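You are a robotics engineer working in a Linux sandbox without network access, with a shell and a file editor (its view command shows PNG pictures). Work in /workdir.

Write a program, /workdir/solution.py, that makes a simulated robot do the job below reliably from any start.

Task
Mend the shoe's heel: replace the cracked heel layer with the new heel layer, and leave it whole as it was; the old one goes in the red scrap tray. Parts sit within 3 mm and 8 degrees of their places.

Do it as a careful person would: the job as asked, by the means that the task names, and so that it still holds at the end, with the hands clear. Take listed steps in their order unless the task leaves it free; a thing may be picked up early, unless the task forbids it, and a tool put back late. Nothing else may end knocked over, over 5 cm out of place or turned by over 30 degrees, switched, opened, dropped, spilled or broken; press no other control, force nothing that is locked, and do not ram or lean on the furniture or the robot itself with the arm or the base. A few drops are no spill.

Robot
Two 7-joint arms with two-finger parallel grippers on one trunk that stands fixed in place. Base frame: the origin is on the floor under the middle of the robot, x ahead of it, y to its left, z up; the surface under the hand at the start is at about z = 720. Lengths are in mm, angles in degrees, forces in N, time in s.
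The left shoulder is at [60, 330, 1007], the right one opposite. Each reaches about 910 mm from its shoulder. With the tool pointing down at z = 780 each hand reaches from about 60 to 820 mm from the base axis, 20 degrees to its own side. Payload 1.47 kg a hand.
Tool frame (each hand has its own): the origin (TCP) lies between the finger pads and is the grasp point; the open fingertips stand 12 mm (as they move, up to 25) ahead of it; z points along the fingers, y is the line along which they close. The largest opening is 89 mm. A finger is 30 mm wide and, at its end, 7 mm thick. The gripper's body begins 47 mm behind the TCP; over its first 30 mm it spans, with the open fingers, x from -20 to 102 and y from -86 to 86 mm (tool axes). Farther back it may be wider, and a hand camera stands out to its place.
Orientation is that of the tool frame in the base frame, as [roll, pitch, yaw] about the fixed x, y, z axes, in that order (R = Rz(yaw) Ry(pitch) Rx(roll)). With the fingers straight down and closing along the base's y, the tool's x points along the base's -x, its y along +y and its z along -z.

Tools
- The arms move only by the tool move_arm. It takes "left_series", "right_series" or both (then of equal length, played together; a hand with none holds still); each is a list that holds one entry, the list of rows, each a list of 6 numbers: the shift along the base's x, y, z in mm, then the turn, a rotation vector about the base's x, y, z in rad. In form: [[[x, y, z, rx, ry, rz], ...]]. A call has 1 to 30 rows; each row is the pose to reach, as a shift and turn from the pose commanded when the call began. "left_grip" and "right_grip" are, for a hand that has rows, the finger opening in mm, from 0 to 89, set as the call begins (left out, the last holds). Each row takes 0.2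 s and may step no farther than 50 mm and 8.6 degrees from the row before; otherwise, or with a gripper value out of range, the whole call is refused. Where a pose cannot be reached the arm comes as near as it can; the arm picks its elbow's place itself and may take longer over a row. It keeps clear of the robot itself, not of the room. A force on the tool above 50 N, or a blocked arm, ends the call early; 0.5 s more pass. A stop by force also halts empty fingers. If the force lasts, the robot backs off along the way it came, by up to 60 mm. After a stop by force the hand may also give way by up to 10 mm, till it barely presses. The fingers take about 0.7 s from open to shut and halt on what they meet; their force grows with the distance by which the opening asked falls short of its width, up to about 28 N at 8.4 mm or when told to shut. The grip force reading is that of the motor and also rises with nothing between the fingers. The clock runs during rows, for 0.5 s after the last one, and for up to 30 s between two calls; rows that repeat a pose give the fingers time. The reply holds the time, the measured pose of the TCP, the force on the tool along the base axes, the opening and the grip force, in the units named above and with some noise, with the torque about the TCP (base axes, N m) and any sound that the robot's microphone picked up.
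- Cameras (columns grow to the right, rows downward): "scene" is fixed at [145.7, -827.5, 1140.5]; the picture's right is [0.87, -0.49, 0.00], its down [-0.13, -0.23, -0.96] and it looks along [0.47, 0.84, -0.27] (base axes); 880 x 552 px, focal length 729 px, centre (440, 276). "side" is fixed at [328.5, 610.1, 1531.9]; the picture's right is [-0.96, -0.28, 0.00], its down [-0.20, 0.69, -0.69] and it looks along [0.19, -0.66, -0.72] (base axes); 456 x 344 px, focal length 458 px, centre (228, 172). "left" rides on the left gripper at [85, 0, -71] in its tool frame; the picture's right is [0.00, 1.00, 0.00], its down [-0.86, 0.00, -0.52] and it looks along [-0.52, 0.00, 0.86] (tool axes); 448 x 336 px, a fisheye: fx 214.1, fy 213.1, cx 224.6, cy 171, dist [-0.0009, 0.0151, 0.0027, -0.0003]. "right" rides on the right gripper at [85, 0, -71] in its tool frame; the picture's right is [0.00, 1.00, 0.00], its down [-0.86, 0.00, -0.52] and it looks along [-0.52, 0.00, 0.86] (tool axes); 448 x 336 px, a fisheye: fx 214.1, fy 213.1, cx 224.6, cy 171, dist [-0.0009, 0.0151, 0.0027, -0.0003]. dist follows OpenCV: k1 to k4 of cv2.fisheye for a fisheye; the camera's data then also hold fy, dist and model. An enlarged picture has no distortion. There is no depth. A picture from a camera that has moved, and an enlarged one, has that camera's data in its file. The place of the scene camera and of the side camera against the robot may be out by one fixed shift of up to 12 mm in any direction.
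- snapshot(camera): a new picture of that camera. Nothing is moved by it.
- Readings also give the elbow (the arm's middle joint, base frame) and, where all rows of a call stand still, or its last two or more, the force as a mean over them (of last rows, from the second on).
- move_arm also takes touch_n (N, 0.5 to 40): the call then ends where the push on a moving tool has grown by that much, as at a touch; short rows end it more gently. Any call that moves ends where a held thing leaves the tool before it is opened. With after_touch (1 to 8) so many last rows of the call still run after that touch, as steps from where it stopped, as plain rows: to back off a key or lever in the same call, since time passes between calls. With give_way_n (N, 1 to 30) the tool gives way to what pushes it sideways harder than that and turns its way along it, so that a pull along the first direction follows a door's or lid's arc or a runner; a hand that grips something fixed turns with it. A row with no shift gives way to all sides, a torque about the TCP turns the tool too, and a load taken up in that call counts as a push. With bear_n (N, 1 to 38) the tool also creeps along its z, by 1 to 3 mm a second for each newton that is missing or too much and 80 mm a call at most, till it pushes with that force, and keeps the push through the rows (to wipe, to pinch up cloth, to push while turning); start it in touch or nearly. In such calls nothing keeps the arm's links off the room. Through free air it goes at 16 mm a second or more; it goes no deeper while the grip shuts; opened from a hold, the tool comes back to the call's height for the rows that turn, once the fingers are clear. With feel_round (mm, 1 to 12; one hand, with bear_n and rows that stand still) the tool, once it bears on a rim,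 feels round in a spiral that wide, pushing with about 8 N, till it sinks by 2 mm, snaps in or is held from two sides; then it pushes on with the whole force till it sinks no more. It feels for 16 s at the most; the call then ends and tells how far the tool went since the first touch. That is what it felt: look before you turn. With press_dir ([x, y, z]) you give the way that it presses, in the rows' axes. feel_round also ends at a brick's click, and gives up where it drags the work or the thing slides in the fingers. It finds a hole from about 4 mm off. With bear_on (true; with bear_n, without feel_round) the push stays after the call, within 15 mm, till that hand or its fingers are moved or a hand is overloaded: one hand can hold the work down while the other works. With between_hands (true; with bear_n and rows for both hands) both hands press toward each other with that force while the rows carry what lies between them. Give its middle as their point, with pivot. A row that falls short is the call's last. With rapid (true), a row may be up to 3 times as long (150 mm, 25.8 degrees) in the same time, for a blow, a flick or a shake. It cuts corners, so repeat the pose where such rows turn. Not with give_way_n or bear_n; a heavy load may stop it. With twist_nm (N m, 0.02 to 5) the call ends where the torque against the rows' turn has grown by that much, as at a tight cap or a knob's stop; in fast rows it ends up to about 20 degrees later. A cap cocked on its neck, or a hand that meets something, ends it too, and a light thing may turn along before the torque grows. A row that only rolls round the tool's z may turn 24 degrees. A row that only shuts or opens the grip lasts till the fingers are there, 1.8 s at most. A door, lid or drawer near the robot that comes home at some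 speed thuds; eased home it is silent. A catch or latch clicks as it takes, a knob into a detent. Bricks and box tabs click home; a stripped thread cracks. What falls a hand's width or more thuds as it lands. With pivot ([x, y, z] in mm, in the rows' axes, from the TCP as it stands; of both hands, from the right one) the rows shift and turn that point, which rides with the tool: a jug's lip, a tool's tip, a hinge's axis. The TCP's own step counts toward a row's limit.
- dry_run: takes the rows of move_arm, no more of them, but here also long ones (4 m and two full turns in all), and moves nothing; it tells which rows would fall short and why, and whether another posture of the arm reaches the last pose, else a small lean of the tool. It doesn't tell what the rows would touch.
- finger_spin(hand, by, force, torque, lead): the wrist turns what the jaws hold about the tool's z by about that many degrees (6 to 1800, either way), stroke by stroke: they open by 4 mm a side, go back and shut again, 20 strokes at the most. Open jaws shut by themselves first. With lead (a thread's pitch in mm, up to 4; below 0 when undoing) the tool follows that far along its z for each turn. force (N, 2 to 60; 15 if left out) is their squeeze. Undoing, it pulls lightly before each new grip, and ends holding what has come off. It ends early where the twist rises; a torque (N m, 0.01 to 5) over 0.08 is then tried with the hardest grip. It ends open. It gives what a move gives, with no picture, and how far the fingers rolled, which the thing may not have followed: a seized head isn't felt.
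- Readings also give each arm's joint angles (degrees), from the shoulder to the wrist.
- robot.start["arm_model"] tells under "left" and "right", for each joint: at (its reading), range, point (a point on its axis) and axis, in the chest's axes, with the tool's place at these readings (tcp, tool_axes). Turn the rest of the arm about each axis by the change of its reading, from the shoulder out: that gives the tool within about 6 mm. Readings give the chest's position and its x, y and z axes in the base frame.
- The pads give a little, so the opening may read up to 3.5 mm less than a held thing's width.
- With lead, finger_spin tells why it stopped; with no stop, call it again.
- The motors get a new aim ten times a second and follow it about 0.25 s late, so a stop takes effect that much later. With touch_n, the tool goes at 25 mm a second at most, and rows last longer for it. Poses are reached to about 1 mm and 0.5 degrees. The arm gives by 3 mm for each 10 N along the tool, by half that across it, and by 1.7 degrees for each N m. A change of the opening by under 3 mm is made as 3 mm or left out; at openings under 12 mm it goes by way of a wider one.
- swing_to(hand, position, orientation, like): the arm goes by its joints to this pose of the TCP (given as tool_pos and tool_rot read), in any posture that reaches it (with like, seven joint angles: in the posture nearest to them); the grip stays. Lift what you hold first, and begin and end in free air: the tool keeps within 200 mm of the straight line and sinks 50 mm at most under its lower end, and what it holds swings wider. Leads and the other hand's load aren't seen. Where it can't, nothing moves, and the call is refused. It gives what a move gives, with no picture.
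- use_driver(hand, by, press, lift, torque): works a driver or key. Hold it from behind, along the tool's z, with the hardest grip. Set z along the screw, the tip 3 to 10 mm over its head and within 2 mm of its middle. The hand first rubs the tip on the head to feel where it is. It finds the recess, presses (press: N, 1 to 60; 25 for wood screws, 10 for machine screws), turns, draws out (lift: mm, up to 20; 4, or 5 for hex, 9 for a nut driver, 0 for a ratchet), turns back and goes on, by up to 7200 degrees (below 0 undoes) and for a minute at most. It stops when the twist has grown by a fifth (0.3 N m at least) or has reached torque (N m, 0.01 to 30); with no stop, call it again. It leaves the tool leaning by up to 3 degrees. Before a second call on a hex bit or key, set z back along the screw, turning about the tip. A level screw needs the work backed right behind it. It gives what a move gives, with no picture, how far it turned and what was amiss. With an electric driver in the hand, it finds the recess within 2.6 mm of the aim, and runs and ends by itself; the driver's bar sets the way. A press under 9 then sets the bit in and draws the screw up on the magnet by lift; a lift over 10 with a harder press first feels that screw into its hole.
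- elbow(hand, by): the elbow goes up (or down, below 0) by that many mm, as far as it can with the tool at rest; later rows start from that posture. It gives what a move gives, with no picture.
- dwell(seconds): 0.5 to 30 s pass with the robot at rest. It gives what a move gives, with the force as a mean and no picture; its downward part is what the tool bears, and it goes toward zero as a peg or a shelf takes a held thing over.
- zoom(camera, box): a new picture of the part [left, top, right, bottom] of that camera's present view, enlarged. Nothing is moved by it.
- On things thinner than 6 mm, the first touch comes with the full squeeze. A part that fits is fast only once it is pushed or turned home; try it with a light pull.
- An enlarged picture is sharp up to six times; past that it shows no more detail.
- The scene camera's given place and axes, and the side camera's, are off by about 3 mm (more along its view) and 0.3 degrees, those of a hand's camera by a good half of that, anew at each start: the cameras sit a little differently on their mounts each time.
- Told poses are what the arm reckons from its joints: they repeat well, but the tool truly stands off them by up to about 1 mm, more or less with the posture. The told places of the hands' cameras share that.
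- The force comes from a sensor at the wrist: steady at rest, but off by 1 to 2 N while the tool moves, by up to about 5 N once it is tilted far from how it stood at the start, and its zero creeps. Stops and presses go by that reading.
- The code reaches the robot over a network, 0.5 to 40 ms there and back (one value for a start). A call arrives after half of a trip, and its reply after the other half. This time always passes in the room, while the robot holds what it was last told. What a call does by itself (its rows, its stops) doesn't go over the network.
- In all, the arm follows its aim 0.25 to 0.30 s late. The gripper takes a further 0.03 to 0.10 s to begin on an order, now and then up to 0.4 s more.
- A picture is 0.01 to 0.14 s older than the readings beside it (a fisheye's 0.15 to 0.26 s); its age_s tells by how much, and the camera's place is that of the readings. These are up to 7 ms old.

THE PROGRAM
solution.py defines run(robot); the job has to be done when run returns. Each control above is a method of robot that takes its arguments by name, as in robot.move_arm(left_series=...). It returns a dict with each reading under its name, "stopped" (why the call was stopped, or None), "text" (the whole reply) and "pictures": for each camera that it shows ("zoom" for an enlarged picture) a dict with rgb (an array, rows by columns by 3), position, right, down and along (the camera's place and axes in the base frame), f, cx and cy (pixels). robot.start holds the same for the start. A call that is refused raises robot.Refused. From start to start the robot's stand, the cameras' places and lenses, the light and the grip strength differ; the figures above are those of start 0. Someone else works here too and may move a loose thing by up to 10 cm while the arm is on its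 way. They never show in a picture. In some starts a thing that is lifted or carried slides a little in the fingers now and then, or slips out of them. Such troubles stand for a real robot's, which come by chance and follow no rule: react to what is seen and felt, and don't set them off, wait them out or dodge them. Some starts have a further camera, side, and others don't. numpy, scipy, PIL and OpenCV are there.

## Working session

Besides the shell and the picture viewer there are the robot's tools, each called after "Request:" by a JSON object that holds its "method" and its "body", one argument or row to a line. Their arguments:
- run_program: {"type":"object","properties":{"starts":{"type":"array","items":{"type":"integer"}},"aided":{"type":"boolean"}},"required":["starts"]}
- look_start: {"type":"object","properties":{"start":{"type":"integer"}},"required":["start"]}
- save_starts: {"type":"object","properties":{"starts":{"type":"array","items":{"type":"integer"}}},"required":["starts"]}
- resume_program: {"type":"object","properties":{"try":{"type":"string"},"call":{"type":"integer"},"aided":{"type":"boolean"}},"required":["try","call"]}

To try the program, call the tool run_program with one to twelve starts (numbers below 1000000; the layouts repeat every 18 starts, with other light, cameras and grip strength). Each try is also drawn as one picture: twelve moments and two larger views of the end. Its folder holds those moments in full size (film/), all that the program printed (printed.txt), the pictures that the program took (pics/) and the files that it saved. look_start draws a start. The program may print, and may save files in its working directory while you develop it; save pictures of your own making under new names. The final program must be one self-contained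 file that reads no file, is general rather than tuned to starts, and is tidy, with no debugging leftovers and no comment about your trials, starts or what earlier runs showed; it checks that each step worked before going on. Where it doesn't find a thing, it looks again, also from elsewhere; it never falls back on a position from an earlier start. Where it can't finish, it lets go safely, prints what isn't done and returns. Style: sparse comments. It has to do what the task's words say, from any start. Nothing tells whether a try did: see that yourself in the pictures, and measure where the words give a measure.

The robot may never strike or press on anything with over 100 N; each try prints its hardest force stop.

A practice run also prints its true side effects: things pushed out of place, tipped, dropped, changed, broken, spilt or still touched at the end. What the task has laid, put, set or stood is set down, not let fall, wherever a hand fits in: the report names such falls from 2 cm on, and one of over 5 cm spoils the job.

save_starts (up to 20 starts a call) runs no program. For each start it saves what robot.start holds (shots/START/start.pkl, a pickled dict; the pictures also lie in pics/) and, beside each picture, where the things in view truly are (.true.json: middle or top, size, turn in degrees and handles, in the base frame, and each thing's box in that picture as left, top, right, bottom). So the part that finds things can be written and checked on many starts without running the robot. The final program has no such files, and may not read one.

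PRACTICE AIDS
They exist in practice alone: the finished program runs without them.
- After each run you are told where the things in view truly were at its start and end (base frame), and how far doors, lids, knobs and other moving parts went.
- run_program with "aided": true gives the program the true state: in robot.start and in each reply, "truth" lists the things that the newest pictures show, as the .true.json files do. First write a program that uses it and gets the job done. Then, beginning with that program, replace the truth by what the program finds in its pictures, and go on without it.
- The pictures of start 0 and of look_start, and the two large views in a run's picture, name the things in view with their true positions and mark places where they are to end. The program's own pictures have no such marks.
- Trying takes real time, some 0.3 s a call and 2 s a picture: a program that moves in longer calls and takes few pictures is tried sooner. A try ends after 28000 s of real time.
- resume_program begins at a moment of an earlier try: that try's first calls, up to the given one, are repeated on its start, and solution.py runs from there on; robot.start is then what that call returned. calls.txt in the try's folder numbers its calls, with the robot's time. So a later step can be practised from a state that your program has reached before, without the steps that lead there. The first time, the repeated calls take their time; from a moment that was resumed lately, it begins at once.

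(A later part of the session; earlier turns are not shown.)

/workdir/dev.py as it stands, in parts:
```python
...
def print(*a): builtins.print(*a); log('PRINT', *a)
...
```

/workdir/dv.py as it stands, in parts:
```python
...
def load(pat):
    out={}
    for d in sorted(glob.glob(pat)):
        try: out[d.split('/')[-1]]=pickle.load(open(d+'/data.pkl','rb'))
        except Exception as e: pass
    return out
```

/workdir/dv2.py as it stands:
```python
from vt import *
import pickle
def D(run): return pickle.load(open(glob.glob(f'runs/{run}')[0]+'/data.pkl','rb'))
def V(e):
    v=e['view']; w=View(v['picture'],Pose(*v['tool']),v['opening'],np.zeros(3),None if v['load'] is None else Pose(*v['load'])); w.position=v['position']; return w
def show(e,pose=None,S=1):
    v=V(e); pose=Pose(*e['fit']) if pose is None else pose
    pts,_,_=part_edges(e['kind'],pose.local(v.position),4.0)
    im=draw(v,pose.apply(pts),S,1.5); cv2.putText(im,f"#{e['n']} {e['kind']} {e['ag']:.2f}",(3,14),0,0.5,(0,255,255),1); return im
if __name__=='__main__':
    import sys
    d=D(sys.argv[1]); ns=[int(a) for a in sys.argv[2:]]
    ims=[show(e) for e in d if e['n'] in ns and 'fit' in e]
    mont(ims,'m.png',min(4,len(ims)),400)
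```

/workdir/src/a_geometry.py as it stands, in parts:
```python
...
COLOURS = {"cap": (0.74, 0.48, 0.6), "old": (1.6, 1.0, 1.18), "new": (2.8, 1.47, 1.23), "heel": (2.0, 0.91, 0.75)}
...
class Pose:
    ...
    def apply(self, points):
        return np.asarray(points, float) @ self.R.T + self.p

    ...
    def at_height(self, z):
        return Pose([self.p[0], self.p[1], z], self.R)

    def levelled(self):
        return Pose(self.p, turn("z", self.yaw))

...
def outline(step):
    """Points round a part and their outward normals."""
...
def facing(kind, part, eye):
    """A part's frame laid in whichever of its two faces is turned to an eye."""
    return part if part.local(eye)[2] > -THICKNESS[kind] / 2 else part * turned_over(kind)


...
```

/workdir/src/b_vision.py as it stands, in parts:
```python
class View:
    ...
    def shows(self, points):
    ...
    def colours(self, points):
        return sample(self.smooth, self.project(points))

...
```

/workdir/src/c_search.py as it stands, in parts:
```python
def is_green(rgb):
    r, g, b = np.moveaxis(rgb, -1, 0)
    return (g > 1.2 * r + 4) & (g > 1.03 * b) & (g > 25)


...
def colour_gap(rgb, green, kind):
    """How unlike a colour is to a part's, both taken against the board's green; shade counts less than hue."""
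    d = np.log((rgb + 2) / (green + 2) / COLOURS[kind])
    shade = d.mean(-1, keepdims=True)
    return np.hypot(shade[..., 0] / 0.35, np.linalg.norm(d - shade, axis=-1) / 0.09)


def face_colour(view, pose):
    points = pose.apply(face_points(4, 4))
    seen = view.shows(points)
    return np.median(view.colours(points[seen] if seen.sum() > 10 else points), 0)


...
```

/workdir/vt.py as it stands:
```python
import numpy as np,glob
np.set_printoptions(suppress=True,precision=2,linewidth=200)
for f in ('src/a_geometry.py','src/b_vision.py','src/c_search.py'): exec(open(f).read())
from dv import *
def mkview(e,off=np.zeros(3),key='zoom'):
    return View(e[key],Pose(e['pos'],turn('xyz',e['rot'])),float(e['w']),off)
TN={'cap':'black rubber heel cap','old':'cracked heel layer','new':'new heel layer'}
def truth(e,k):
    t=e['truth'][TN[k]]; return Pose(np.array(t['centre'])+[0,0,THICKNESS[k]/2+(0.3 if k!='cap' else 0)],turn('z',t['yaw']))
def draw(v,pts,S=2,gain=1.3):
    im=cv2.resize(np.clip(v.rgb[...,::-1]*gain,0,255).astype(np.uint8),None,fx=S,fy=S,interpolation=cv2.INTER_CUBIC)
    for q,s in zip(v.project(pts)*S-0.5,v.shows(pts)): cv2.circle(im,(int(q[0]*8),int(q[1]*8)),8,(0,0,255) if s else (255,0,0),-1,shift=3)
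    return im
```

Request:
{"method": "run_program", "body": {
  "starts": [24,25,26,27,28,29,30,31,32,33,34,35],
  "aided": true
}}

```text
start 24: the program ran to its end; ended at 410 s after 292 calls; force stops 0; side effects: none; picture: runs/027_start24/film.png
truly, at the start (base frame, mm): new heel layer middle [490.0, 201.0, 741.0], turned -82.0 degrees; black rubber heel cap middle [510.0, 68.0, 864.0], turned -90.0 degrees; cracked heel layer middle [510.0, 68.0, 854.0], turned -90.0 degrees; heel scrap top [460.0, -240.0, 734.0], turned -90.0 degrees; brown shoe on its stand middle [510.0, -20.0, 797.0], turned -90.0 degrees; red scrap tray middle [460.0, -240.0, 744.0], turned -90.0 degrees; green work board middle [460.0, 0.0, 728.0], turned -90.0 degrees; cream brush cup middle [660.0, -370.0, 768.0], turned -90.0 degrees
truly, at the end (base frame, mm): new heel layer middle [511.0, 68.0, 854.0], turned -90.0 degrees; black rubber heel cap middle [510.0, 68.0, 864.0], turned -89.0 degrees; cracked heel layer middle [461.0, -246.0, 738.0], turned -179.0 degrees; heel scrap top [460.0, -240.0, 734.0], turned -90.0 degrees; red scrap tray middle [460.0, -240.0, 744.0], turned -90.0 degrees; cream brush cup middle [660.0, -370.0, 768.0], turned -90.0 degrees; brown shoe on its stand middle [510.0, -20.0, 797.0], turned -90.0 degrees
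Setback: the heel is not where it was.
Setback: the heel is not where it was.
Setback: the heel is not where it was.
Setback: the heel is not where it was.
Setback: the heel is not where it was.
Setback: it slipped out of the fingers.
The heel is mended.

start 25: the program ran to its end; ended at 227 s after 160 calls; force stops 0; side effects: none; picture: runs/027_start25/film.png
truly, at the start (base frame, mm): new heel layer middle [490.0, 251.0, 741.0], turned -82.0 degrees; black rubber heel cap middle [510.0, 118.0, 864.0], turned -90.0 degrees; cracked heel layer middle [510.0, 118.0, 854.0], turned -90.0 degrees; heel scrap top [460.0, -190.0, 734.0], turned -90.0 degrees; brown shoe on its stand middle [510.0, 31.0, 797.0], turned -90.0 degrees; red scrap tray middle [460.0, -190.0, 744.0], turned -90.0 degrees; green work board middle [460.0, 50.0, 728.0], turned -90.0 degrees; cream brush cup middle [660.0, -320.0, 768.0], turned -90.0 degrees
truly, at the end (base frame, mm): new heel layer middle [510.0, 118.0, 854.0], turned -90.0 degrees; black rubber heel cap middle [510.0, 118.0, 864.0], turned -90.0 degrees; cracked heel layer middle [462.0, -193.0, 738.0], turned -75.0 degrees; heel scrap top [460.0, -190.0, 734.0], turned -90.0 degrees; red scrap tray middle [460.0, -190.0, 744.0], turned -90.0 degrees; cream brush cup middle [660.0, -320.0, 768.0], turned -90.0 degrees; brown shoe on its stand middle [510.0, 30.0, 797.0], turned -90.0 degrees; steel dish for used swabs middle [650.0, -450.0, 729.0], turned -2.0 degrees; green work board middle [460.0, 50.0, 728.0], turned -90.0 degrees
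The heel is mended.

start 26: the program ran to its end; ended at 352 s after 249 calls; force stops 0; side effects: none; picture: runs/027_start26/film.png
truly, at the start (base frame, mm): new heel layer middle [440.0, 201.0, 741.0], turned -82.0 degrees; black rubber heel cap middle [460.0, 68.0, 864.0], turned -90.0 degrees; cracked heel layer middle [460.0, 68.0, 854.0], turned -90.0 degrees; heel scrap top [410.0, -240.0, 734.0], turned -90.0 degrees; brown shoe on its stand middle [460.0, -19.0, 797.0], turned -90.0 degrees; green work board middle [410.0, 0.0, 728.0], turned -90.0 degrees; red scrap tray middle [410.0, -240.0, 744.0], turned -90.0 degrees
truly, at the end (base frame, mm): new heel layer middle [461.0, 68.0, 854.0], turned -90.0 degrees; black rubber heel cap middle [460.0, 68.0, 864.0], turned -90.0 degrees; cracked heel layer middle [412.0, -243.0, 738.0], turned -75.0 degrees; heel scrap top [410.0, -240.0, 734.0], turned -90.0 degrees; red scrap tray middle [410.0, -240.0, 744.0], turned -90.0 degrees; cream brush cup middle [610.0, -370.0, 768.0], turned -90.0 degrees; brown shoe on its stand middle [460.0, -20.0, 797.0], turned -90.0 degrees; steel dish for used swabs middle [600.0, -500.0, 729.0], turned -2.0 degrees
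Setback: it slipped out of the fingers.
Setback: it slipped out of the fingers.
Setback: it slipped out of the fingers.
The heel is mended.

start 27: the program ran to its end; ended at 275 s after 198 calls; force stops 0; side effects: none; picture: runs/027_start27/film.png
truly, at the start (base frame, mm): new heel layer middle [440.0, 201.0, 741.0], turned -82.0 degrees; black rubber heel cap middle [460.0, 68.0, 864.0], turned -90.0 degrees; cracked heel layer middle [460.0, 68.0, 854.0], turned -90.0 degrees; heel scrap top [410.0, -240.0, 734.0], turned -90.0 degrees; brown shoe on its stand middle [460.0, -20.0, 797.0], turned -90.0 degrees; red scrap tray middle [410.0, -240.0, 744.0], turned -90.0 degrees; green work board middle [410.0, 0.0, 728.0], turned -90.0 degrees
truly, at the end (base frame, mm): new heel layer middle [461.0, 68.0, 854.0], turned -90.0 degrees; black rubber heel cap middle [460.0, 68.0, 864.0], turned -90.0 degrees; cracked heel layer middle [413.0, -245.0, 738.0], turned 90.0 degrees; heel scrap top [410.0, -240.0, 734.0], turned -90.0 degrees; red scrap tray middle [410.0, -240.0, 744.0], turned -90.0 degrees; cream brush cup middle [610.0, -370.0, 768.0], turned -90.0 degrees; brown shoe on its stand middle [460.0, -20.0, 797.0], turned -90.0 degrees; steel dish for used swabs middle [600.0, -500.0, 729.0], turned -2.0 degrees
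The heel is mended.

start 28: the program ran to its end; ended at 282 s after 203 calls; force stops 0; side effects: none; picture: runs/027_start28/film.png
truly, at the start (base frame, mm): new heel layer middle [440.0, 201.0, 741.0], turned -82.0 degrees; black rubber heel cap middle [460.0, 68.0, 864.0], turned -90.0 degrees; cracked heel layer middle [460.0, 68.0, 854.0], turned -90.0 degrees; heel scrap top [410.0, -240.0, 734.0], turned -90.0 degrees; brown shoe on its stand middle [460.0, -20.0, 797.0], turned -90.0 degrees; red scrap tray middle [410.0, -240.0, 744.0], turned -90.0 degrees; green work board middle [410.0, 0.0, 728.0], turned -90.0 degrees
truly, at the end (base frame, mm): new heel layer middle [461.0, 68.0, 854.0], turned -90.0 degrees; black rubber heel cap middle [460.0, 68.0, 864.0], turned -90.0 degrees; cracked heel layer middle [411.0, -243.0, 738.0], turned 90.0 degrees; heel scrap top [410.0, -240.0, 734.0], turned -90.0 degrees; red scrap tray middle [410.0, -240.0, 744.0], turned -90.0 degrees; cream brush cup middle [610.0, -370.0, 768.0], turned -90.0 degrees; brown shoe on its stand middle [460.0, -20.0, 797.0], turned -90.0 degrees; steel dish for used swabs middle [600.0, -500.0, 729.0], turned -2.0 degrees
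The heel is mended.

start 29: the program ran to its end; ended at 236 s after 162 calls; force stops 0; side effects: none; picture: runs/027_start29/film.png
truly, at the start (base frame, mm): new heel layer middle [440.0, 201.0, 741.0], turned -82.0 degrees; black rubber heel cap middle [460.0, 68.0, 864.0], turned -90.0 degrees; cracked heel layer middle [460.0, 68.0, 854.0], turned -90.0 degrees; heel scrap top [410.0, -240.0, 734.0], turned -90.0 degrees; brown shoe on its stand middle [460.0, -20.0, 797.0], turned -90.0 degrees; red scrap tray middle [410.0, -240.0, 744.0], turned -90.0 degrees; green work board middle [410.0, 0.0, 728.0], turned -90.0 degrees; cream brush cup middle [610.0, -370.0, 768.0], turned -90.0 degrees
truly, at the end (base frame, mm): new heel layer middle [460.0, 68.0, 854.0], turned -90.0 degrees; black rubber heel cap middle [460.0, 68.0, 864.0], turned -90.0 degrees; cracked heel layer middle [415.0, -245.0, 738.0], turned -75.0 degrees; heel scrap top [410.0, -240.0, 734.0], turned -90.0 degrees; red scrap tray middle [410.0, -240.0, 744.0], turned -90.0 degrees; cream brush cup middle [610.0, -370.0, 768.0], turned -90.0 degrees; brown shoe on its stand middle [460.0, -20.0, 797.0], turned -90.0 degrees; steel dish for used swabs middle [600.0, -500.0, 729.0], turned -2.0 degrees
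The heel is mended.

start 30: the program ran to its end; ended at 273 s after 187 calls; force stops 0; side effects: none; picture: runs/027_start30/film.png
truly, at the start (base frame, mm): new heel layer middle [440.0, 201.0, 741.0], turned -82.0 degrees; black rubber heel cap middle [460.0, 68.0, 864.0], turned -90.0 degrees; cracked heel layer middle [460.0, 68.0, 854.0], turned -90.0 degrees; heel scrap top [410.0, -240.0, 734.0], turned -90.0 degrees; brown shoe on its stand middle [460.0, -19.0, 797.0], turned -90.0 degrees; red scrap tray middle [410.0, -240.0, 744.0], turned -90.0 degrees; green work board middle [410.0, 0.0, 728.0], turned -90.0 degrees
truly, at the end (base frame, mm): new heel layer middle [461.0, 68.0, 854.0], turned -90.0 degrees; black rubber heel cap middle [460.0, 68.0, 864.0], turned -90.0 degrees; cracked heel layer middle [415.0, -245.0, 738.0], turned 90.0 degrees; heel scrap top [410.0, -240.0, 734.0], turned -90.0 degrees; red scrap tray middle [410.0, -240.0, 744.0], turned -90.0 degrees; cream brush cup middle [610.0, -370.0, 768.0], turned -90.0 degrees; brown shoe on its stand middle [460.0, -20.0, 797.0], turned -90.0 degrees; steel dish for used swabs middle [600.0, -500.0, 729.0], turned -2.0 degrees
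Setback: the heel is not where it was.
Setback: it is not where it was.
The heel is mended.

start 31: the program ran to its end; ended at 223 s after 158 calls; force stops 0; side effects: none; picture: runs/027_start31/film.png
truly, at the start (base frame, mm): new heel layer middle [440.0, 201.0, 741.0], turned -82.0 degrees; black rubber heel cap middle [460.0, 68.0, 864.0], turned -90.0 degrees; cracked heel layer middle [460.0, 68.0, 854.0], turned -90.0 degrees; heel scrap top [410.0, -240.0, 734.0], turned -90.0 degrees; brown shoe on its stand middle [460.0, -20.0, 797.0], turned -90.0 degrees; green work board middle [410.0, 0.0, 728.0], turned -90.0 degrees; red scrap tray middle [410.0, -240.0, 744.0], turned -90.0 degrees
truly, at the end (base frame, mm): new heel layer middle [461.0, 68.0, 854.0], turned -90.0 degrees; black rubber heel cap middle [460.0, 68.0, 864.0], turned -90.0 degrees; cracked heel layer middle [414.0, -243.0, 738.0], turned -75.0 degrees; heel scrap top [410.0, -240.0, 734.0], turned -90.0 degrees; red scrap tray middle [410.0, -240.0, 744.0], turned -90.0 degrees; cream brush cup middle [610.0, -370.0, 768.0], turned -90.0 degrees; brown shoe on its stand middle [460.0, -20.0, 797.0], turned -90.0 degrees; steel dish for used swabs middle [600.0, -500.0, 729.0], turned -2.0 degrees
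The heel is mended.

start 32: the program ran to its end; ended at 261 s after 179 calls; force stops 0; side effects: none; picture: runs/027_start32/film.png
truly, at the start (base frame, mm): new heel layer middle [440.0, 201.0, 741.0], turned -82.0 degrees; black rubber heel cap middle [460.0, 68.0, 864.0], turned -90.0 degrees; cracked heel layer middle [460.0, 68.0, 854.0], turned -90.0 degrees; heel scrap top [410.0, -240.0, 734.0], turned -90.0 degrees; brown shoe on its stand middle [460.0, -20.0, 797.0], turned -90.0 degrees; red scrap tray middle [410.0, -240.0, 744.0], turned -90.0 degrees; green work board middle [410.0, 0.0, 728.0], turned -90.0 degrees
truly, at the end (base frame, mm): new heel layer middle [461.0, 68.0, 854.0], turned -90.0 degrees; black rubber heel cap middle [460.0, 68.0, 864.0], turned -91.0 degrees; cracked heel layer middle [412.0, -242.0, 738.0], turned -75.0 degrees; heel scrap top [410.0, -240.0, 734.0], turned -90.0 degrees; red scrap tray middle [410.0, -240.0, 744.0], turned -90.0 degrees; cream brush cup middle [610.0, -370.0, 768.0], turned -90.0 degrees; brown shoe on its stand middle [460.0, -19.0, 797.0], turned -90.0 degrees; steel dish for used swabs middle [600.0, -500.0, 729.0], turned -2.0 degrees
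Setback: the fingers have no room there.
The heel is mended.

start 33: the program ran to its end; ended at 227 s after 160 calls; force stops 0; side effects: none; picture: runs/027_start33/film.png
truly, at the start (base frame, mm): new heel layer middle [440.0, 201.0, 741.0], turned -82.0 degrees; black rubber heel cap middle [460.0, 68.0, 864.0], turned -90.0 degrees; cracked heel layer middle [460.0, 68.0, 854.0], turned -90.0 degrees; heel scrap top [410.0, -240.0, 734.0], turned -90.0 degrees; brown shoe on its stand middle [460.0, -20.0, 797.0], turned -90.0 degrees; red scrap tray middle [410.0, -240.0, 744.0], turned -90.0 degrees; green work board middle [410.0, 0.0, 728.0], turned -90.0 degrees; cream brush cup middle [610.0, -370.0, 768.0], turned -90.0 degrees
truly, at the end (base frame, mm): new heel layer middle [460.0, 68.0, 854.0], turned -90.0 degrees; black rubber heel cap middle [460.0, 68.0, 864.0], turned -90.0 degrees; cracked heel layer middle [413.0, -244.0, 738.0], turned -75.0 degrees; heel scrap top [410.0, -240.0, 734.0], turned -90.0 degrees; red scrap tray middle [410.0, -240.0, 744.0], turned -90.0 degrees; cream brush cup middle [610.0, -370.0, 768.0], turned -90.0 degrees; brown shoe on its stand middle [460.0, -20.0, 797.0], turned -90.0 degrees; steel dish for used swabs middle [600.0, -500.0, 729.0], turned -2.0 degrees
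The heel is mended.

start 34: the program ran to its end; ended at 230 s after 161 calls; force stops 0; side effects: none; picture: runs/027_start34/film.png
truly, at the start (base frame, mm): new heel layer middle [440.0, 201.0, 741.0], turned -82.0 degrees; black rubber heel cap middle [460.0, 68.0, 864.0], turned -90.0 degrees; cracked heel layer middle [460.0, 68.0, 854.0], turned -90.0 degrees; heel scrap top [410.0, -240.0, 734.0], turned -90.0 degrees; brown shoe on its stand middle [460.0, -20.0, 797.0], turned -90.0 degrees; red scrap tray middle [410.0, -240.0, 744.0], turned -90.0 degrees; green work board middle [410.0, 0.0, 728.0], turned -90.0 degrees
truly, at the end (base frame, mm): new heel layer middle [461.0, 68.0, 854.0], turned -90.0 degrees; black rubber heel cap middle [460.0, 68.0, 864.0], turned -90.0 degrees; cracked heel layer middle [413.0, -244.0, 738.0], turned -75.0 degrees; heel scrap top [410.0, -240.0, 734.0], turned -90.0 degrees; red scrap tray middle [410.0, -240.0, 744.0], turned -90.0 degrees; cream brush cup middle [610.0, -370.0, 768.0], turned -90.0 degrees; brown shoe on its stand middle [460.0, -20.0, 797.0], turned -90.0 degrees; steel dish for used swabs middle [600.0, -500.0, 729.0], turned -2.0 degrees
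The heel is mended.

start 35: the program ran to its end; ended at 246 s after 169 calls; force stops 0; side effects: none; picture: runs/027_start35/film.png
truly, at the start (base frame, mm): new heel layer middle [440.0, 201.0, 741.0], turned -82.0 degrees; black rubber heel cap middle [460.0, 68.0, 864.0], turned -90.0 degrees; cracked heel layer middle [460.0, 68.0, 854.0], turned -90.0 degrees; heel scrap top [410.0, -240.0, 734.0], turned -90.0 degrees; brown shoe on its stand middle [460.0, -19.0, 797.0], turned -90.0 degrees; red scrap tray middle [410.0, -240.0, 744.0], turned -90.0 degrees; green work board middle [410.0, 0.0, 728.0], turned -90.0 degrees; cream brush cup middle [610.0, -370.0, 768.0], turned -90.0 degrees
truly, at the end (base frame, mm): new heel layer middle [460.0, 68.0, 854.0], turned -90.0 degrees; black rubber heel cap middle [460.0, 68.0, 864.0], turned -90.0 degrees; cracked heel layer middle [413.0, -245.0, 738.0], turned 90.0 degrees; heel scrap top [410.0, -240.0, 734.0], turned -90.0 degrees; red scrap tray middle [410.0, -240.0, 744.0], turned -90.0 degrees; cream brush cup middle [610.0, -370.0, 768.0], turned -90.0 degrees; brown shoe on its stand middle [460.0, -20.0, 797.0], turned -90.0 degrees; steel dish for used swabs middle [600.0, -500.0, 729.0], turned -2.0 degrees
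The heel is mended.
```

```bash
cd /workdir && sed -n '/^touch_cap/,$p' runs/027_start24/log.txt | head -60 | cut -c1-175; grep -h "bear 1.5" runs/027*/log.txt | awk '{m=0; for(i=3;i<=NF&&$i!="->";i++){split($i,a,"/"); if(a[1]<m)m=a[1]}; printf "%s ", m} END{print ""}'
```

```text
touch_cap #19 t23.9 left
   #22 t31.2 l [510.9  67.7 893.5] F [-0.1  0.   0.5] w 0.0 22.2 [] stopped in row 12 (left hand): the force on the tool changed by as much as 
  touch z 868.5
choose_grip #24 t34.0 cap [510.5  68.4 868.5] 
pick_up #26 t34.0 left cap [ 4.   0.  14.6]
  fit cap #28 ag 0.88 [510.6  68.3 869.4] yaw -90.0 tilt 0.0 ERR [0.6 0.3 0.4] 0.0 truetilt 0 gap [0.5 2.1 5.8 6.5] 0.2s
  fit cap #31 ag 0.94 [510.2  68.3 869.1] yaw -90.0 tilt 0.0 ERR [0.2 0.3 0.1] 0.0 truetilt 0 gap [0.5 2.6 6.1 6.7] 0.2s
ease_off #33 t45.9 left 
   #38 t51.6 l [510.6  62.9 889.1] F [-0.2 -0.1 -0.1] w 57.9 28.1 ['heard: pop'] 
  bear 1.5 0.5/0.0 0.1/0.0 -2.4/0.1 -7.4/0.1 -10.6/0.1 -0.3/6.1 -> [510.6  62.9 889.1] [-0.4  0.1 -0.3]
set_aside #39 t52.9 left
set_down #42 t55.5 left [415.  139.  739.5]
  fit cap #44 ag 0.94 [415.3 139.6 800.2] yaw -89.8 tilt 0.2 ERR [0.3 0.6 0.2] 0.2 truetilt 0 gap [0.9 3.1 6.4 6.8] 0.2s
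   #46 t65.4 l [414.9 133.8 753.9] F [0.1 0.  0.6] w 57.9 27.5 [] stopped in row 8 (left hand): the force on the tool changed by as much as w
let_go #46 t65.4 left
  fit cap #49 ag 0.94 [415.  138.9 740.2] yaw -89.9 tilt 0.0 ERR [0.  0.9 0.2] 0.1 truetilt 0 gap [0.5 2.  5.8 6.5] 0.2s
choose_grip #53 t73.7 old [510.2  67.7 858.5] 
pick_up #55 t73.7 right old [ 4.   0.  15.6]
  fit old #57 ag 0.83 [510.2  67.2 859.4] yaw -90.3 tilt 0.0 ERR [ 0.2 -0.8  0.4] -0.3 truetilt 0 gap [0.9 1.5 4.9 5.6] 0.2s
  fit old #60 ag 0.75 [510.3  67.2 859.1] yaw -90.1 tilt 0.0 ERR [ 0.3 -0.8  0.1] -0.1 truetilt 0 gap [0.6 2.1 5.3 5.8] 0.2s
PRINT Setback: the heel is not where it was.
recover #60 t84.4
choose_grip #66 t92.2 old [510.2  66.7 858.5] 
pick_up #68 t92.2 right old [ 4.   0.  15.6]
  fit old #71 ag 0.83 [510.2  67.3 858.5] yaw -90.3 tilt 0.0 ERR [ 0.2 -0.7 -0.5] -0.3 truetilt 0 gap [0.9 1.4 4.9 5.6] 0.1s
  fit old #74 ag 0.76 [510.1  67.3 859. ] yaw -90.2 tilt 0.0 ERR [ 0.1 -0.7  0. ] -0.2 truetilt 0 gap [0.6 2.1 5.3 5.8] 0.2s
PRINT Setback: the heel is not where it was.
recover #74 t103.8
choose_grip #80 t111.5 old [510.2  67.3 858.5] 
   dry right hand would fall short: row 23, 24, 25 (row 23: joint 7 at its end (1 is at the shoulder); short by 1.0 mm and 17.0 degrees; another posture of t
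pick_up #83 t111.5 right old [-0.  -0.  15.6]
  fit old #85 ag 0.83 [509.7  67.  858.8] yaw -90.3 tilt 0.0 ERR [-0.3 -1.  -0.2] -0.3 truetilt 0 gap [1.  1.3 4.8 5.6] 0.2s
  fit old #88 ag 0.79 [511.8  68.6 858.7] yaw -90.3 tilt 0.0 ERR [ 1.8  0.6 -0.3] -0.3 truetilt 0 gap [0.6 2.2 5.3 5.8] 0.1s
PRINT Setback: the heel is not where it was.
recover #88 t123.1
choose_grip #94 t131.4 old [509.7  66.8 858.5] 
   dry right hand would fall short: row 23, 24, 25 (row 23: joint 7 at its end (1 is at the shoulder); short by 1.0 mm and 17.0 degrees; another posture of t
pick_up #97 t131.4 right old [-0.  -0.  15.6]
  fit old #99 ag 0.82 [510.1  66.8 858.8] yaw -90.3 tilt 0.0 ERR [ 0.1 -1.2 -0.2] -0.3 truetilt 0 gap [0.8 1.6 4.9 5.6] 0.2s
  fit old #102 ag 0.85 [511.9  68.5 858.6] yaw -90.4 tilt 0.0 ERR [ 1.9  0.5 -0.4] -0.4 truetilt 0 gap [0.6 2.2 5.3 5.8] 0.2s
PRINT Setback: the heel is not where it was.
recover #102 t143.0
choose_grip #108 t151.1 old [510.1  66.6 858.5] 
   dry right hand would fall short: row 23, 24, 25 (row 23: joint 7 at its end (1 is at the shoulder); short by 1.0 mm and 17.0 degrees; another posture of t
pick_up #111 t151.1 right old [ 0.   0.  15.6]
  fit old #114 ag 0.83 [510.1  67.4 858.9] yaw -90.2 tilt 0.0 ERR [ 0.1 -0.6 -0.1] -0.2 truetilt 0 gap [0.9 1.5 4.9 5.6] 0.2s
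  fit old #117 ag 0.79 [508.8  69.  859.1] yaw -89.6 tilt 0.0 ERR [-1.2  1.   0.1] 0.4 truetilt 0 gap [0.7 2.  5.2 5.7] 0.2s
PRINT Setback: the heel is not where it was.
recover #117 t163.8
choose_grip #123 t171.9 old [510.1  67.2 858.5] 
   dry right hand would fall short: row 23, 24, 25 (row 23: joint 7 at its end (1 is at the shoulder); short by 1.0 mm and 17.0 degrees; another posture of t
pick_up #126 t171.9 right old [ 0.   0.  15.6]
  fit old #128 ag 0.83 [510.2  67.3 858.9] yaw -90.2 tilt 0.0 ERR [ 0.2 -0.7 -0.1] -0.2 truetilt 0 gap [1.  1.4 4.9 5.6] 0.2s
  fit old #131 ag 0.78 [508.8  69.1 859. ] yaw -89.6 tilt 0.0 ERR [-1.2  1.1  0. ] 0.4 truetilt 0 gap [0.7 1.7 5.  5.7] 0.2s
ease_off #133 t186.3 right 
  bear 1.5 0.3/0.0 0.3/0.0 -0.4/0.9 -0.6/3.1 -> [510.7  67.1 877.5] [-0.3 -0.1 -0.6]
scrap #137 t191.2 right
set_down #141 t197.4 right [ 462.  -243.   742.5]
  fit old #143 ag 0.83 [ 462.8 -242.7  802.7] yaw 179.6 tilt 0.4 ERR [-0.2  2.3 -0.3] -0.4 truetilt 0 gap [0.7 1.8 5.1 5.7] 0.2s
   #145 t207.2 r [ 461.4 -246.4  758.6] F [-0.3 -0.3  0.9] w 56.0 28.0 [] stopped in row 9 (right hand): the force on the tool changed by as much as 
-10.6 -0.6 -7.1 -0.4 -13.4 -0.4 -0.4 -7.8 -0.4 -7.1 -0.2 -10.2 -0.1 -8.3 -0.3 -5.5 -0.2 -10.9 -0.5 -10.9 -0.5 -6.7 -0.2 -6.9 -0.6 
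```

```bash
cd /workdir && cat > cs.py <<'E'
from dv2 import *
import sys,collections
rows=[]
for run in sorted(sum([glob.glob(f'runs/{b}_*') for b in sys.argv[1:]],[])):
    try: d=pickle.load(open(run+'/data.pkl','rb'))
    except Exception: continue
    for e in d:
        if 'fit' in e and e['truth'] is not None and np.linalg.norm(e['fit'][0]-e['truth'][0])<4 and e['ag']>0.5:
            v=V(e); p=Pose(*e['fit']); c=face_colour(v,facing(e['kind'],p,v.position))
            rows.append((run,e['kind'],np.linalg.norm(v.tool.p-p.p),c,e['green'],e['ag'],p.p[2]))
pickle.dump(rows,open('cs.pkl','wb'))
for kind in COLOURS:
    for lo,hi in ((0,30),(30,110),(110,900)):
        r=[x for x in rows if x[1]==kind and lo<=x[2]<hi]
        if not r: continue
        g=np.array([[colour_gap(x[3],x[4],k) for k in COLOURS] for x in r]); i=list(COLOURS).index(kind)
        m=g[:,i]-np.delete(g,i,1).min(1)
        print(kind,lo,hi,len(r),'own',np.percentile(g[:,i],[50,95,100]).round(1),'margin',np.percentile(m,[50,95,100]).round(1),'ag',np.percentile([x[5] for x in r],[0,5,50]).round(2),'ratio',np.median([(x[3]+2)/(x[4]+2) for x in r],0).round(2))
E
python3 cs.py 015 016 023 026 027; for s in 27 30 32; do echo == $s; grep -v "^  fit\|^   #\|^let_go\|bear\|offset" runs/027_start$s/log.txt | cut -c1-110 | sed -n '10,45p'; done
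```

```text
cap 0 30 244 own [0.8 1.2 1.6] margin [-2.2 -2.1  0.3] ag [0.83 0.89 0.93] ratio [0.57 0.38 0.48]
cap 30 110 181 own [0.4 0.7 1.5] margin [-1.7 -1.1  0.6] ag [0.71 0.84 0.9 ] ratio [0.77 0.52 0.65]
cap 110 900 35 own [0.5 0.9 1.1] margin [-1.5 -0.7 -0.6] ag [0.74 0.92 0.95] ratio [0.84 0.56 0.7 ]
old 0 30 64 own [1.4 2.2 2.4] margin [0.3 1.5 1.8] ag [0.74 0.78 0.83] ratio [1.   0.66 0.79]
old 30 110 66 own [0.7 1.5 1.6] margin [-1.   0.6  0.8] ag [0.75 0.83 0.87] ratio [1.33 0.88 1.03]
old 110 900 3 own [0.2 0.5 0.5] margin [-1.8 -1.2 -1.1] ag [0.76 0.77 0.81] ratio [1.49 0.94 1.1 ]
new 0 30 104 own [0.9 1.2 1.5] margin [-0.6 -0.1  0.2] ag [0.8  0.84 0.89] ratio [2.07 1.09 0.91]
new 30 110 96 own [0.3 0.6 0.8] margin [-1.7 -1.4 -1.1] ag [0.65 0.9  0.94] ratio [2.69 1.46 1.23]
new 110 900 25 own [0.6 0.9 0.9] margin [-1.8 -1.7 -1.7] ag [0.75 0.78 0.91] ratio [3.   1.61 1.39]
heel 30 110 29 own [0.5 0.8 0.9] margin [-1.6 -1.2 -1. ] ag [0.77 0.85 0.88] ratio [1.71 0.78 0.65]
== 27
set_down #42 t55.6 left [365.  141.  739.9]
choose_grip #53 t74.1 old [459.7  66.6 858.9] 
pick_up #55 t74.1 right old [ 4.   0.  15.6]
ease_off #62 t87.8 right 
scrap #67 t93.9 right
set_down #71 t102.4 right [ 413.  -243.   742.9]
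   dry right hand would fall short: row 27 (row 27: joint 2, 7 at its end (1 is at the shoulder); short by 2.0
   dry right hand would fall short: row 27 (row 27: joint 2, 7 at its end (1 is at the shoulder); short by 1.0
   dry right hand would fall short: row 27 (row 27: joint 7 at its end (1 is at the shoulder); short by 1.0 mm
choose_grip #96 t133.6 new [441.4 201.8 745.5] 
pick_up #99 t137.7 left new [ 4.   0.  15.6]
fit_on #108 t154.6 left
choose_grip #124 t175.9 cap [365.8 140.6 739.9] 
pick_up #126 t175.9 left cap [ 4.   0.  14.6]
fit_on #135 t194.0 left
press_cap #174 t240.3 left
touch_cap #174 t240.3 left
  touch z 870.4
touch_cap #192 t264.7 left
  touch z 869.0
PRINT The heel is mended.
END 198 275.4
== 30
set_down #42 t55.3 left [363. 137. 740.]
choose_grip #53 t73.9 old [460.3  66.8 859. ] 
pick_up #55 t73.9 right old [ 4.   0.  15.6]
PRINT Setback: the heel is not where it was.
recover #60 t84.4
choose_grip #66 t92.0 old [460.   67.4 859. ] 
pick_up #68 t92.0 right old [ 4.   0.  15.6]
ease_off #75 t105.4 right 
scrap #79 t110.3 right
set_down #83 t118.8 right [ 413. -244.  743.]
choose_grip #94 t139.2 new [439.8 200.3 746.1] 
pick_up #97 t142.9 left new [ 4.   0.  15.6]
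fit_on #106 t159.7 left
choose_grip #122 t180.7 cap [362.3 136.2 740. ] 
pick_up #124 t180.7 left cap [ 4.   0.  14.6]
PRINT Setback: it is not where it was.
recover #130 t193.2
search #132 t197.2 cap  
choose_grip #137 t200.7 cap [364.8 159.  740. ] 
pick_up #139 t200.7 left cap [ 4.   0.  14.6]
fit_on #148 t219.0 left
press_cap #164 t239.3 left
touch_cap #164 t239.3 left
  touch z 870.2
touch_cap #181 t262.1 left
  touch z 868.9
PRINT The heel is mended.
END 187 273.0
== 32
set_down #44 t57.6 left [363.  139.  739.6]
choose_grip #55 t76.1 old [459.9  67.2 858.6] 
pick_up #57 t76.1 right old [ 4.   0.  15.6]
ease_off #64 t89.7 right 
scrap #69 t96.0 right
   dry right hand would fall short: row 19, 20, 21, 22 (row 19: joint 2, 7 at its end (1 is at the shoulder); 
set_down #73 t99.9 right [ 412.  -242.   742.6]
choose_grip #83 t115.4 new [441.4 203.3 744.9] 
pick_up #86 t119.0 left new [ 4.   0.  15.6]
fit_on #95 t135.9 left
choose_grip #111 t157.5 cap [363.  138.4 739.6] 
pick_up #113 t157.5 left cap [ 4.   0.  14.6]
PRINT Setback: the fingers have no room there.
recover #120 t172.5
choose_grip #122 t175.6 cap [357.  120.7 741.7] 
   dry left hand would fall short: row 14, 15, 16, 17, 18, 19, 20, 21, 22 (row 14: the arm would meet the robo
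pick_up #128 t182.0 right cap [-0.  -0.  16.9]
fit_on #137 t201.1 right
press_cap #153 t221.3 right
touch_cap #153 t221.3 right
  touch z 869.9
touch_cap #173 t249.3 right
  touch z 868.7
PRINT The heel is mended.
END 179 261.0
```

```bash
cd /workdir && sed -n '/^fit_on #135/,/^press_cap/p' runs/027_start27/log.txt | cut -c1-190; echo; sed -n '/^pick_up #113/,/^fit_on/p' runs/027_start32/log.txt | cut -c1-190; echo;  sed -n '/^pick_up #124/,/^pick_up #139/p' runs/027_start30/log.txt | cut -c1-190; grep -c "bear -1.2" runs/027*/log.txt | tr '\n' ' ' | sed 's/runs.027_start//g; s/.log.txt//g'
```

```text
fit_on #135 t194.0 left
  fit cap #136 ag 0.91 [365.5 140.9 803.6] yaw -90.4 tilt 0.5 ERR [ 0.5 -0.1  0.6] -0.4 truetilt 0 gap [0.7 2.8 6.1 6.5] 0.2s
  fit new #138 ag 0.92 [460.5  68.3 859.6] yaw -90.0 tilt 0.0 ERR [-0.5  0.3  0.6] -0.0 truetilt 0 gap [5.5 3.9 0.3 2.1] 0.1s
  fit cap #140 ag 0.93 [460.2  68.5 887.4] yaw -90.2 tilt 0.5 ERR [0.2 0.5 1.4] -0.2 truetilt 0 gap [0.9 3.1 6.3 6.7] 0.2s
   #142 t203.3 l [459.8  63.1 886.8] F [ 0.1 -0.3 -0.4] w 58.0 27.8 [] stopped in row 6 (left hand): the force on the tool changed by as much as w
  bear -1.2 -0.1/0.0 -0.1/0.2 1.5/-0.6 0.6/-1.6 2.8/-2.0 4.9/-2.1 7.2/-2.2 -> [460.1  63.1 884.7] [-2.8  1.3  2.9]
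  fit cap #151 ag 0.93 [461.3  67.4 879.9] yaw -89.8 tilt 0.4 ERR [0.3 0.4 0.9] 0.2 truetilt 0 gap [0.8 2.9 6.2 6.7] 0.2s
   #153 t215.9 l [460.3  62.1 887.9] F [ 0.2 -0.1 -0.2] w 58.0 27.6 [] stopped in row 5 (left hand): the force on the tool changed by as much as w
  bear -1.2 -0.1/0.0 -0.2/0.1 2.6/0.0 4.7/-0.1 6.2/-0.2 8.0/-0.4 -> [460.3  61.9 888.2] [-0.4  1.7  0.1]
  fit cap #161 ag 0.94 [460.   66.6 879.8] yaw -90.2 tilt 0.2 ERR [0.  0.6 0.8] -0.2 truetilt 0 gap [0.7 2.9 6.2 6.6] 0.2s
   #163 t227.2 l [460.3  63.7 886.8] F [ 0.  -1.  -0.6] w 58.0 28.2 [] stopped in row 6 (left hand): the force on the tool changed by as much as w
  bear -1.2 -0.4/0.0 0.0/0.3 2.1/0.0 0.9/-1.9 2.7/-2.0 4.8/-2.1 6.3/-2.2 8.4/-2.2 -> [460.5  63.9 885. ] [-0.1 -2.6 -0.6]
let_go #171 t236.4 left
  fit cap #174 ag 0.91 [460.3  68.5 871.3] yaw -89.9 tilt 0.0 ERR [0.3 0.5 0.3] 0.1 truetilt 0 gap [0.4 2.  5.7 6.4] 0.2s
press_cap #174 t240.3 left

pick_up #113 t157.5 left cap [ 4.   0.  14.6]
  fit cap #116 ag 0.95 [363.  139.2 740.8] yaw -90.5 tilt 0.0 ERR [-0.   0.2  0.8] 0.5 truetilt 0 gap [0.6 2.  5.8 6.5] 0.2s
  fit cap #119 ag 0.52 [357.8 123.8 740.8] yaw -87.8 tilt 0.0 ERR [-0.2  6.8  0.8] 0.2 truetilt 0 gap [0.4 2.1 5.9 6.5] 0.2s
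  fit cap #119 ag 0.68 [356.9 119.3 740.6] yaw -87.1 tilt 5.0 ERR [-1.1  2.3  0.6] 0.9 truetilt 0 gap [0.4 2.  5.8 6.5] 0.2s
  fit cap #119 ag 0.58 [354.5 139.6 752.9] yaw -80.8 tilt 32.2 ERR [-3.5 22.6 12.9] 7.2 truetilt 0 gap [0.5 2.1 5.8 6.5] 0.5s
PRINT Setback: the fingers have no room there.
recover #120 t172.5
choose_grip #122 t175.6 cap [357.  120.7 741.7] 
   dry left hand would fall short: row 14, 15, 16, 17, 18, 19, 20, 21, 22 (row 14: the arm would meet the robot's body; short by 0.0 mm and 72.0 degrees; ano
pick_up #128 t182.0 right cap [-0.  -0.  16.9]
  fit cap #131 ag 0.71 [359.6 116.8 737.3] yaw -87.6 tilt 5.0 ERR [ 1.6 -0.2 -2.7] 0.4 truetilt 0 gap [1.3 1.  5.  5.9] 0.2s
  fit cap #131 ag 0.93 [358.6 116.8 740.1] yaw -87.9 tilt 0.5 ERR [ 0.6 -0.2  0.1] 0.1 truetilt 0 gap [1.3 1.  5.  5.9] 0.1s
  fit cap #134 ag 0.94 [358.5 116.9 740.2] yaw -87.9 tilt 0.0 ERR [ 0.5 -0.1  0.2] 0.1 truetilt 0 gap [1.3 1.  5.  5.9] 0.2s
fit_on #137 t201.1 right

pick_up #124 t180.7 left cap [ 4.   0.  14.6]
  fit cap #127 ag 0.95 [362.4 136.6 740.7] yaw -90.1 tilt 0.0 ERR [ 0.4 -0.4  0.7] -0.1 truetilt 0 gap [0.3 2.3 5.9 6.5] 0.2s
  fit cap #130 ag 0.29 [365.5 146.3 743.6] yaw -89.9 tilt 0.0 ERR [  1.5 -12.7   3.6] 2.1 truetilt 0 gap [0.5 2.7 6.1 6.6] 0.2s
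  fit cap #130 ag 0.31 [365.  149.2 743.2] yaw -91.0 tilt 4.7 ERR [ 1.  -9.8  3.2] 1.0 truetilt 0 gap [0.5 2.7 6.1 6.6] 0.2s
  fit cap #130 ag 0.51 [363.6 145.7 739. ] yaw -85.9 tilt 22.1 ERR [ -0.4 -13.3  -1. ] 6.1 truetilt 0 gap [0.6 2.7 6.1 6.6] 0.4s
PRINT Setback: it is not where it was.
recover #130 t193.2
search #132 t197.2 cap  
  fit cap #137 ag 0.96 [364.6 159.2 741.3] yaw -91.8 tilt 0.0 ERR [0.6 0.2 1.3] 0.2 truetilt 0 gap [0.3 2.1 5.8 6.4] 0.2s
choose_grip #137 t200.7 cap [364.8 159.  740. ] 
pick_up #139 t200.7 left cap [ 4.   0.  14.6]
24:2 25:2 26:4 27:4 28:6 29:2 30:2 31:2 32:2 33:2 34:2 35:2 
```

```bash
cd /workdir && for s in 26 28; do sed -n '/^fit_on/,$p' runs/027_start$s/log.txt | grep -B2 "bear -1.2" | grep -v "^--\|^   #" | cut -c1-170; echo; done; grep -h "bear -1.5" runs/027*/log.txt | awk '{m=0; for(i=3;i<=NF&&$i!="->";i++){split($i,a,"/"); if(a[1]>m)m=a[1]}; printf "%s ", m} END{print ""}'; grep -h "heard" runs/027*/log.txt | sed 's/.*heard/heard/' | cut -c1-30 | sort | uniq -c
```

```text
  fit new #163 ag 0.87 [460.   69.3 884.6] yaw -90.0 tilt 0.5 ERR [ 0.   0.3 -0.4] 0.0 truetilt 1 gap [5.4 4.2 0.8 1.4] 0.2s
  bear -1.2 0.7/0.0 0.4/0.0 2.7/0.0 3.8/0.0 5.6/-0.1 9.3/-0.1 -> [461.   62.6 888.6] [0.  0.1 0. ]
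  fit new #173 ag 0.86 [461.1  67.2 878.3] yaw -90.1 tilt 0.4 ERR [ 0.1  0.2 -0.7] -0.1 truetilt 0 gap [5.4 4.3 1.1 1.2] 0.2s
  bear -1.2 0.4/0.0 0.1/0.0 2.9/0.0 4.4/-0.1 6.4/-0.1 8.7/-0.1 -> [460.4  61.6 889.2] [ 0.  -0.1  0.6]
  fit new #183 ag 0.86 [460.8  66.2 879.4] yaw -90.0 tilt 0.3 ERR [-0.2  0.2 -0.6] 0.0 truetilt 0 gap [5.4 4.2 0.9 1.3] 0.2s
  bear -1.2 0.9/0.0 0.7/0.0 3.0/-0.1 4.9/-0.1 6.8/-0.2 7.9/-0.2 -> [460.7  63.7 874.8] [0.  0.2 1.1]
  fit cap #210 ag 0.90 [460.2  69.  887. ] yaw -89.2 tilt 0.1 ERR [-0.8 -0.  -0. ] -0.2 truetilt 0 gap [0.9 3.  6.3 6.6] 0.2s
  bear -1.2 0.3/0.0 0.1/0.0 2.6/-0.1 4.5/-0.4 6.4/-0.8 4.3/-3.2 6.0/-3.3 7.7/-3.3 -> [460.3  64.2 884.8] [ 0.2 -0.2  0.9]

  fit new #99 ag 0.90 [460.7  68.3 886. ] yaw -90.3 tilt 0.3 ERR [-0.3 -0.7 -0. ] -0.3 truetilt 0 gap [5.4 4.1 0.5 1.7] 0.2s
  bear -1.2 -0.2/0.0 -0.1/0.0 -0.2/-1.0 0.5/-1.5 1.3/-1.6 3.4/-1.6 7.3/-1.6 -> [460.8  63.9 875.1] [-2.7 -0.7 -1. ]
  fit cap #127 ag 0.93 [461.6  68.3 887.6] yaw -90.9 tilt 0.2 ERR [0.6 0.3 0.6] -0.9 truetilt 0 gap [0.9 3.1 6.5 6.9] 0.2s
  bear -1.2 0.1/0.0 -0.3/0.1 2.2/-0.1 4.5/-0.4 6.4/-0.8 8.1/-1.1 -> [460.2  63.9 887.7] [-0.7  0.3 -0.3]
  fit cap #137 ag 0.92 [460.8  66.8 881.5] yaw -90.2 tilt 0.6 ERR [-0.2 -0.2  0.5] -0.2 truetilt 0 gap [0.7 2.9 6.3 6.8] 0.2s
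  bear -1.2 0.7/0.0 0.4/0.0 2.8/-0.1 4.6/-0.1 6.1/-0.1 9.2/-0.1 -> [462.2  62.8 889.3] [ 0.  -0.1  1.3]
  fit cap #147 ag 0.93 [461.8  66.4 880.7] yaw -90.6 tilt 0.3 ERR [-0.2 -0.6  0.7] -0.6 truetilt 1 gap [0.8 3.  6.4 6.8] 0.2s
  bear -1.2 0.6/0.0 0.2/0.0 1.9/0.0 4.6/-0.1 5.9/-0.1 8.5/-0.1 -> [462.2  65.8 889.5] [0.2 0.1 0.8]
  fit cap #157 ag 0.93 [461.9  69.6 881.2] yaw -90.4 tilt 0.3 ERR [-0.1 -0.4  0.2] -0.4 truetilt 0 gap [1.  3.2 6.5 6.9] 0.2s
  bear -1.2 0.9/0.0 0.4/-0.3 2.8/-0.3 4.8/-0.3 6.7/-0.3 9.1/-0.4 -> [462.8  64.5 889.4] [-0.7  0.6  1. ]
  fit cap #167 ag 0.91 [463.7  68.3 880. ] yaw -90.3 tilt 0.3 ERR [0.7 0.3 0. ] -0.3 truetilt 0 gap [0.7 2.8 6.2 6.7] 0.2s
  bear -1.2 0.7/0.0 0.5/0.0 2.7/-0.1 4.7/-0.1 6.8/-0.1 9.6/-0.2 -> [459.8  64.1 885.6] [ 0.  -0.2  1. ]

20.3 19.9 24.7 22.5 21.8 21.5 18.8 20.6 21.1 20.2 19.7 20.3 
     12 heard: pop'] 
     12 heard: snap'] 
      1 heard: thud'] stopped in row 7
```

```bash
cd /workdir && cat > cs2.py <<'E'
from dv2 import *
import sys,collections
rows=[]
for run in sorted(glob.glob('runs/01[2-9]_*')+glob.glob('runs/02*')):
    try: d=pickle.load(open(run+'/data.pkl','rb'))
    except Exception: continue
    for e in d:
        if 'fit' in e and e.get('truth') is not None and np.linalg.norm(e['fit'][0]-e['truth'][0])<4 and e['ag']>0.5 and e['fit'][0][2]<750:
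            try: v=V(e)
            except Exception: continue
            p=Pose(*e['fit']); c=face_colour(v,facing(e['kind'],p,v.position))
            rim,n=outline(4.0); ring=p.levelled().at_height(730).apply(rim+12*n); ring=ring[v.shows(ring)]
            g=v.colours(ring) if len(ring) else np.zeros((0,3)); g=g[is_green(g)]
            if len(g)>10: rows.append((e['kind'],np.linalg.norm(v.tool.p-p.p),((c+2)/(e['green']+2)).mean(),((c+2)/(np.median(g,0)+2)).mean()))
for kind in COLOURS:
    for lo,hi in ((0,30),(30,110),(110,900)):
        r=np.array([x[2:] for x in rows if x[0]==kind and lo<=x[1]<hi])
        if len(r): print(kind,lo,hi,len(r),'global',np.percentile(r[:,0],[0,5,50,95,100]).round(2),'local',np.percentile(r[:,1],[0,5,50,95,100]).round(2))
E
python3 cs2.py
```

```text
cap 0 30 42 global [0.4  0.48 0.55 0.61 0.95] local [0.51 0.54 0.61 0.69 0.95]
cap 30 110 127 global [0.53 0.56 0.65 0.72 0.95] local [0.61 0.65 0.68 0.72 0.83]
cap 110 900 27 global [0.48 0.65 0.71 0.81 0.83] local [0.64 0.69 0.7  0.75 0.75]
old 30 110 8 global [1.01 1.01 1.1  1.39 1.42] local [1.21 1.23 1.29 1.44 1.45]
old 110 900 2 global [1.27 1.27 1.28 1.3  1.3 ] local [1.24 1.25 1.27 1.3  1.3 ]
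new 0 30 36 global [1.06 1.19 1.34 1.46 1.76] local [1.18 1.42 1.78 1.96 2.12]
new 30 110 42 global [1.49 1.59 1.79 1.98 2.07] local [1.82 1.84 1.89 2.   2.02]
new 110 900 40 global [1.81 1.85 2.   2.25 2.28] local [1.96 2.01 2.06 2.17 2.18]
```

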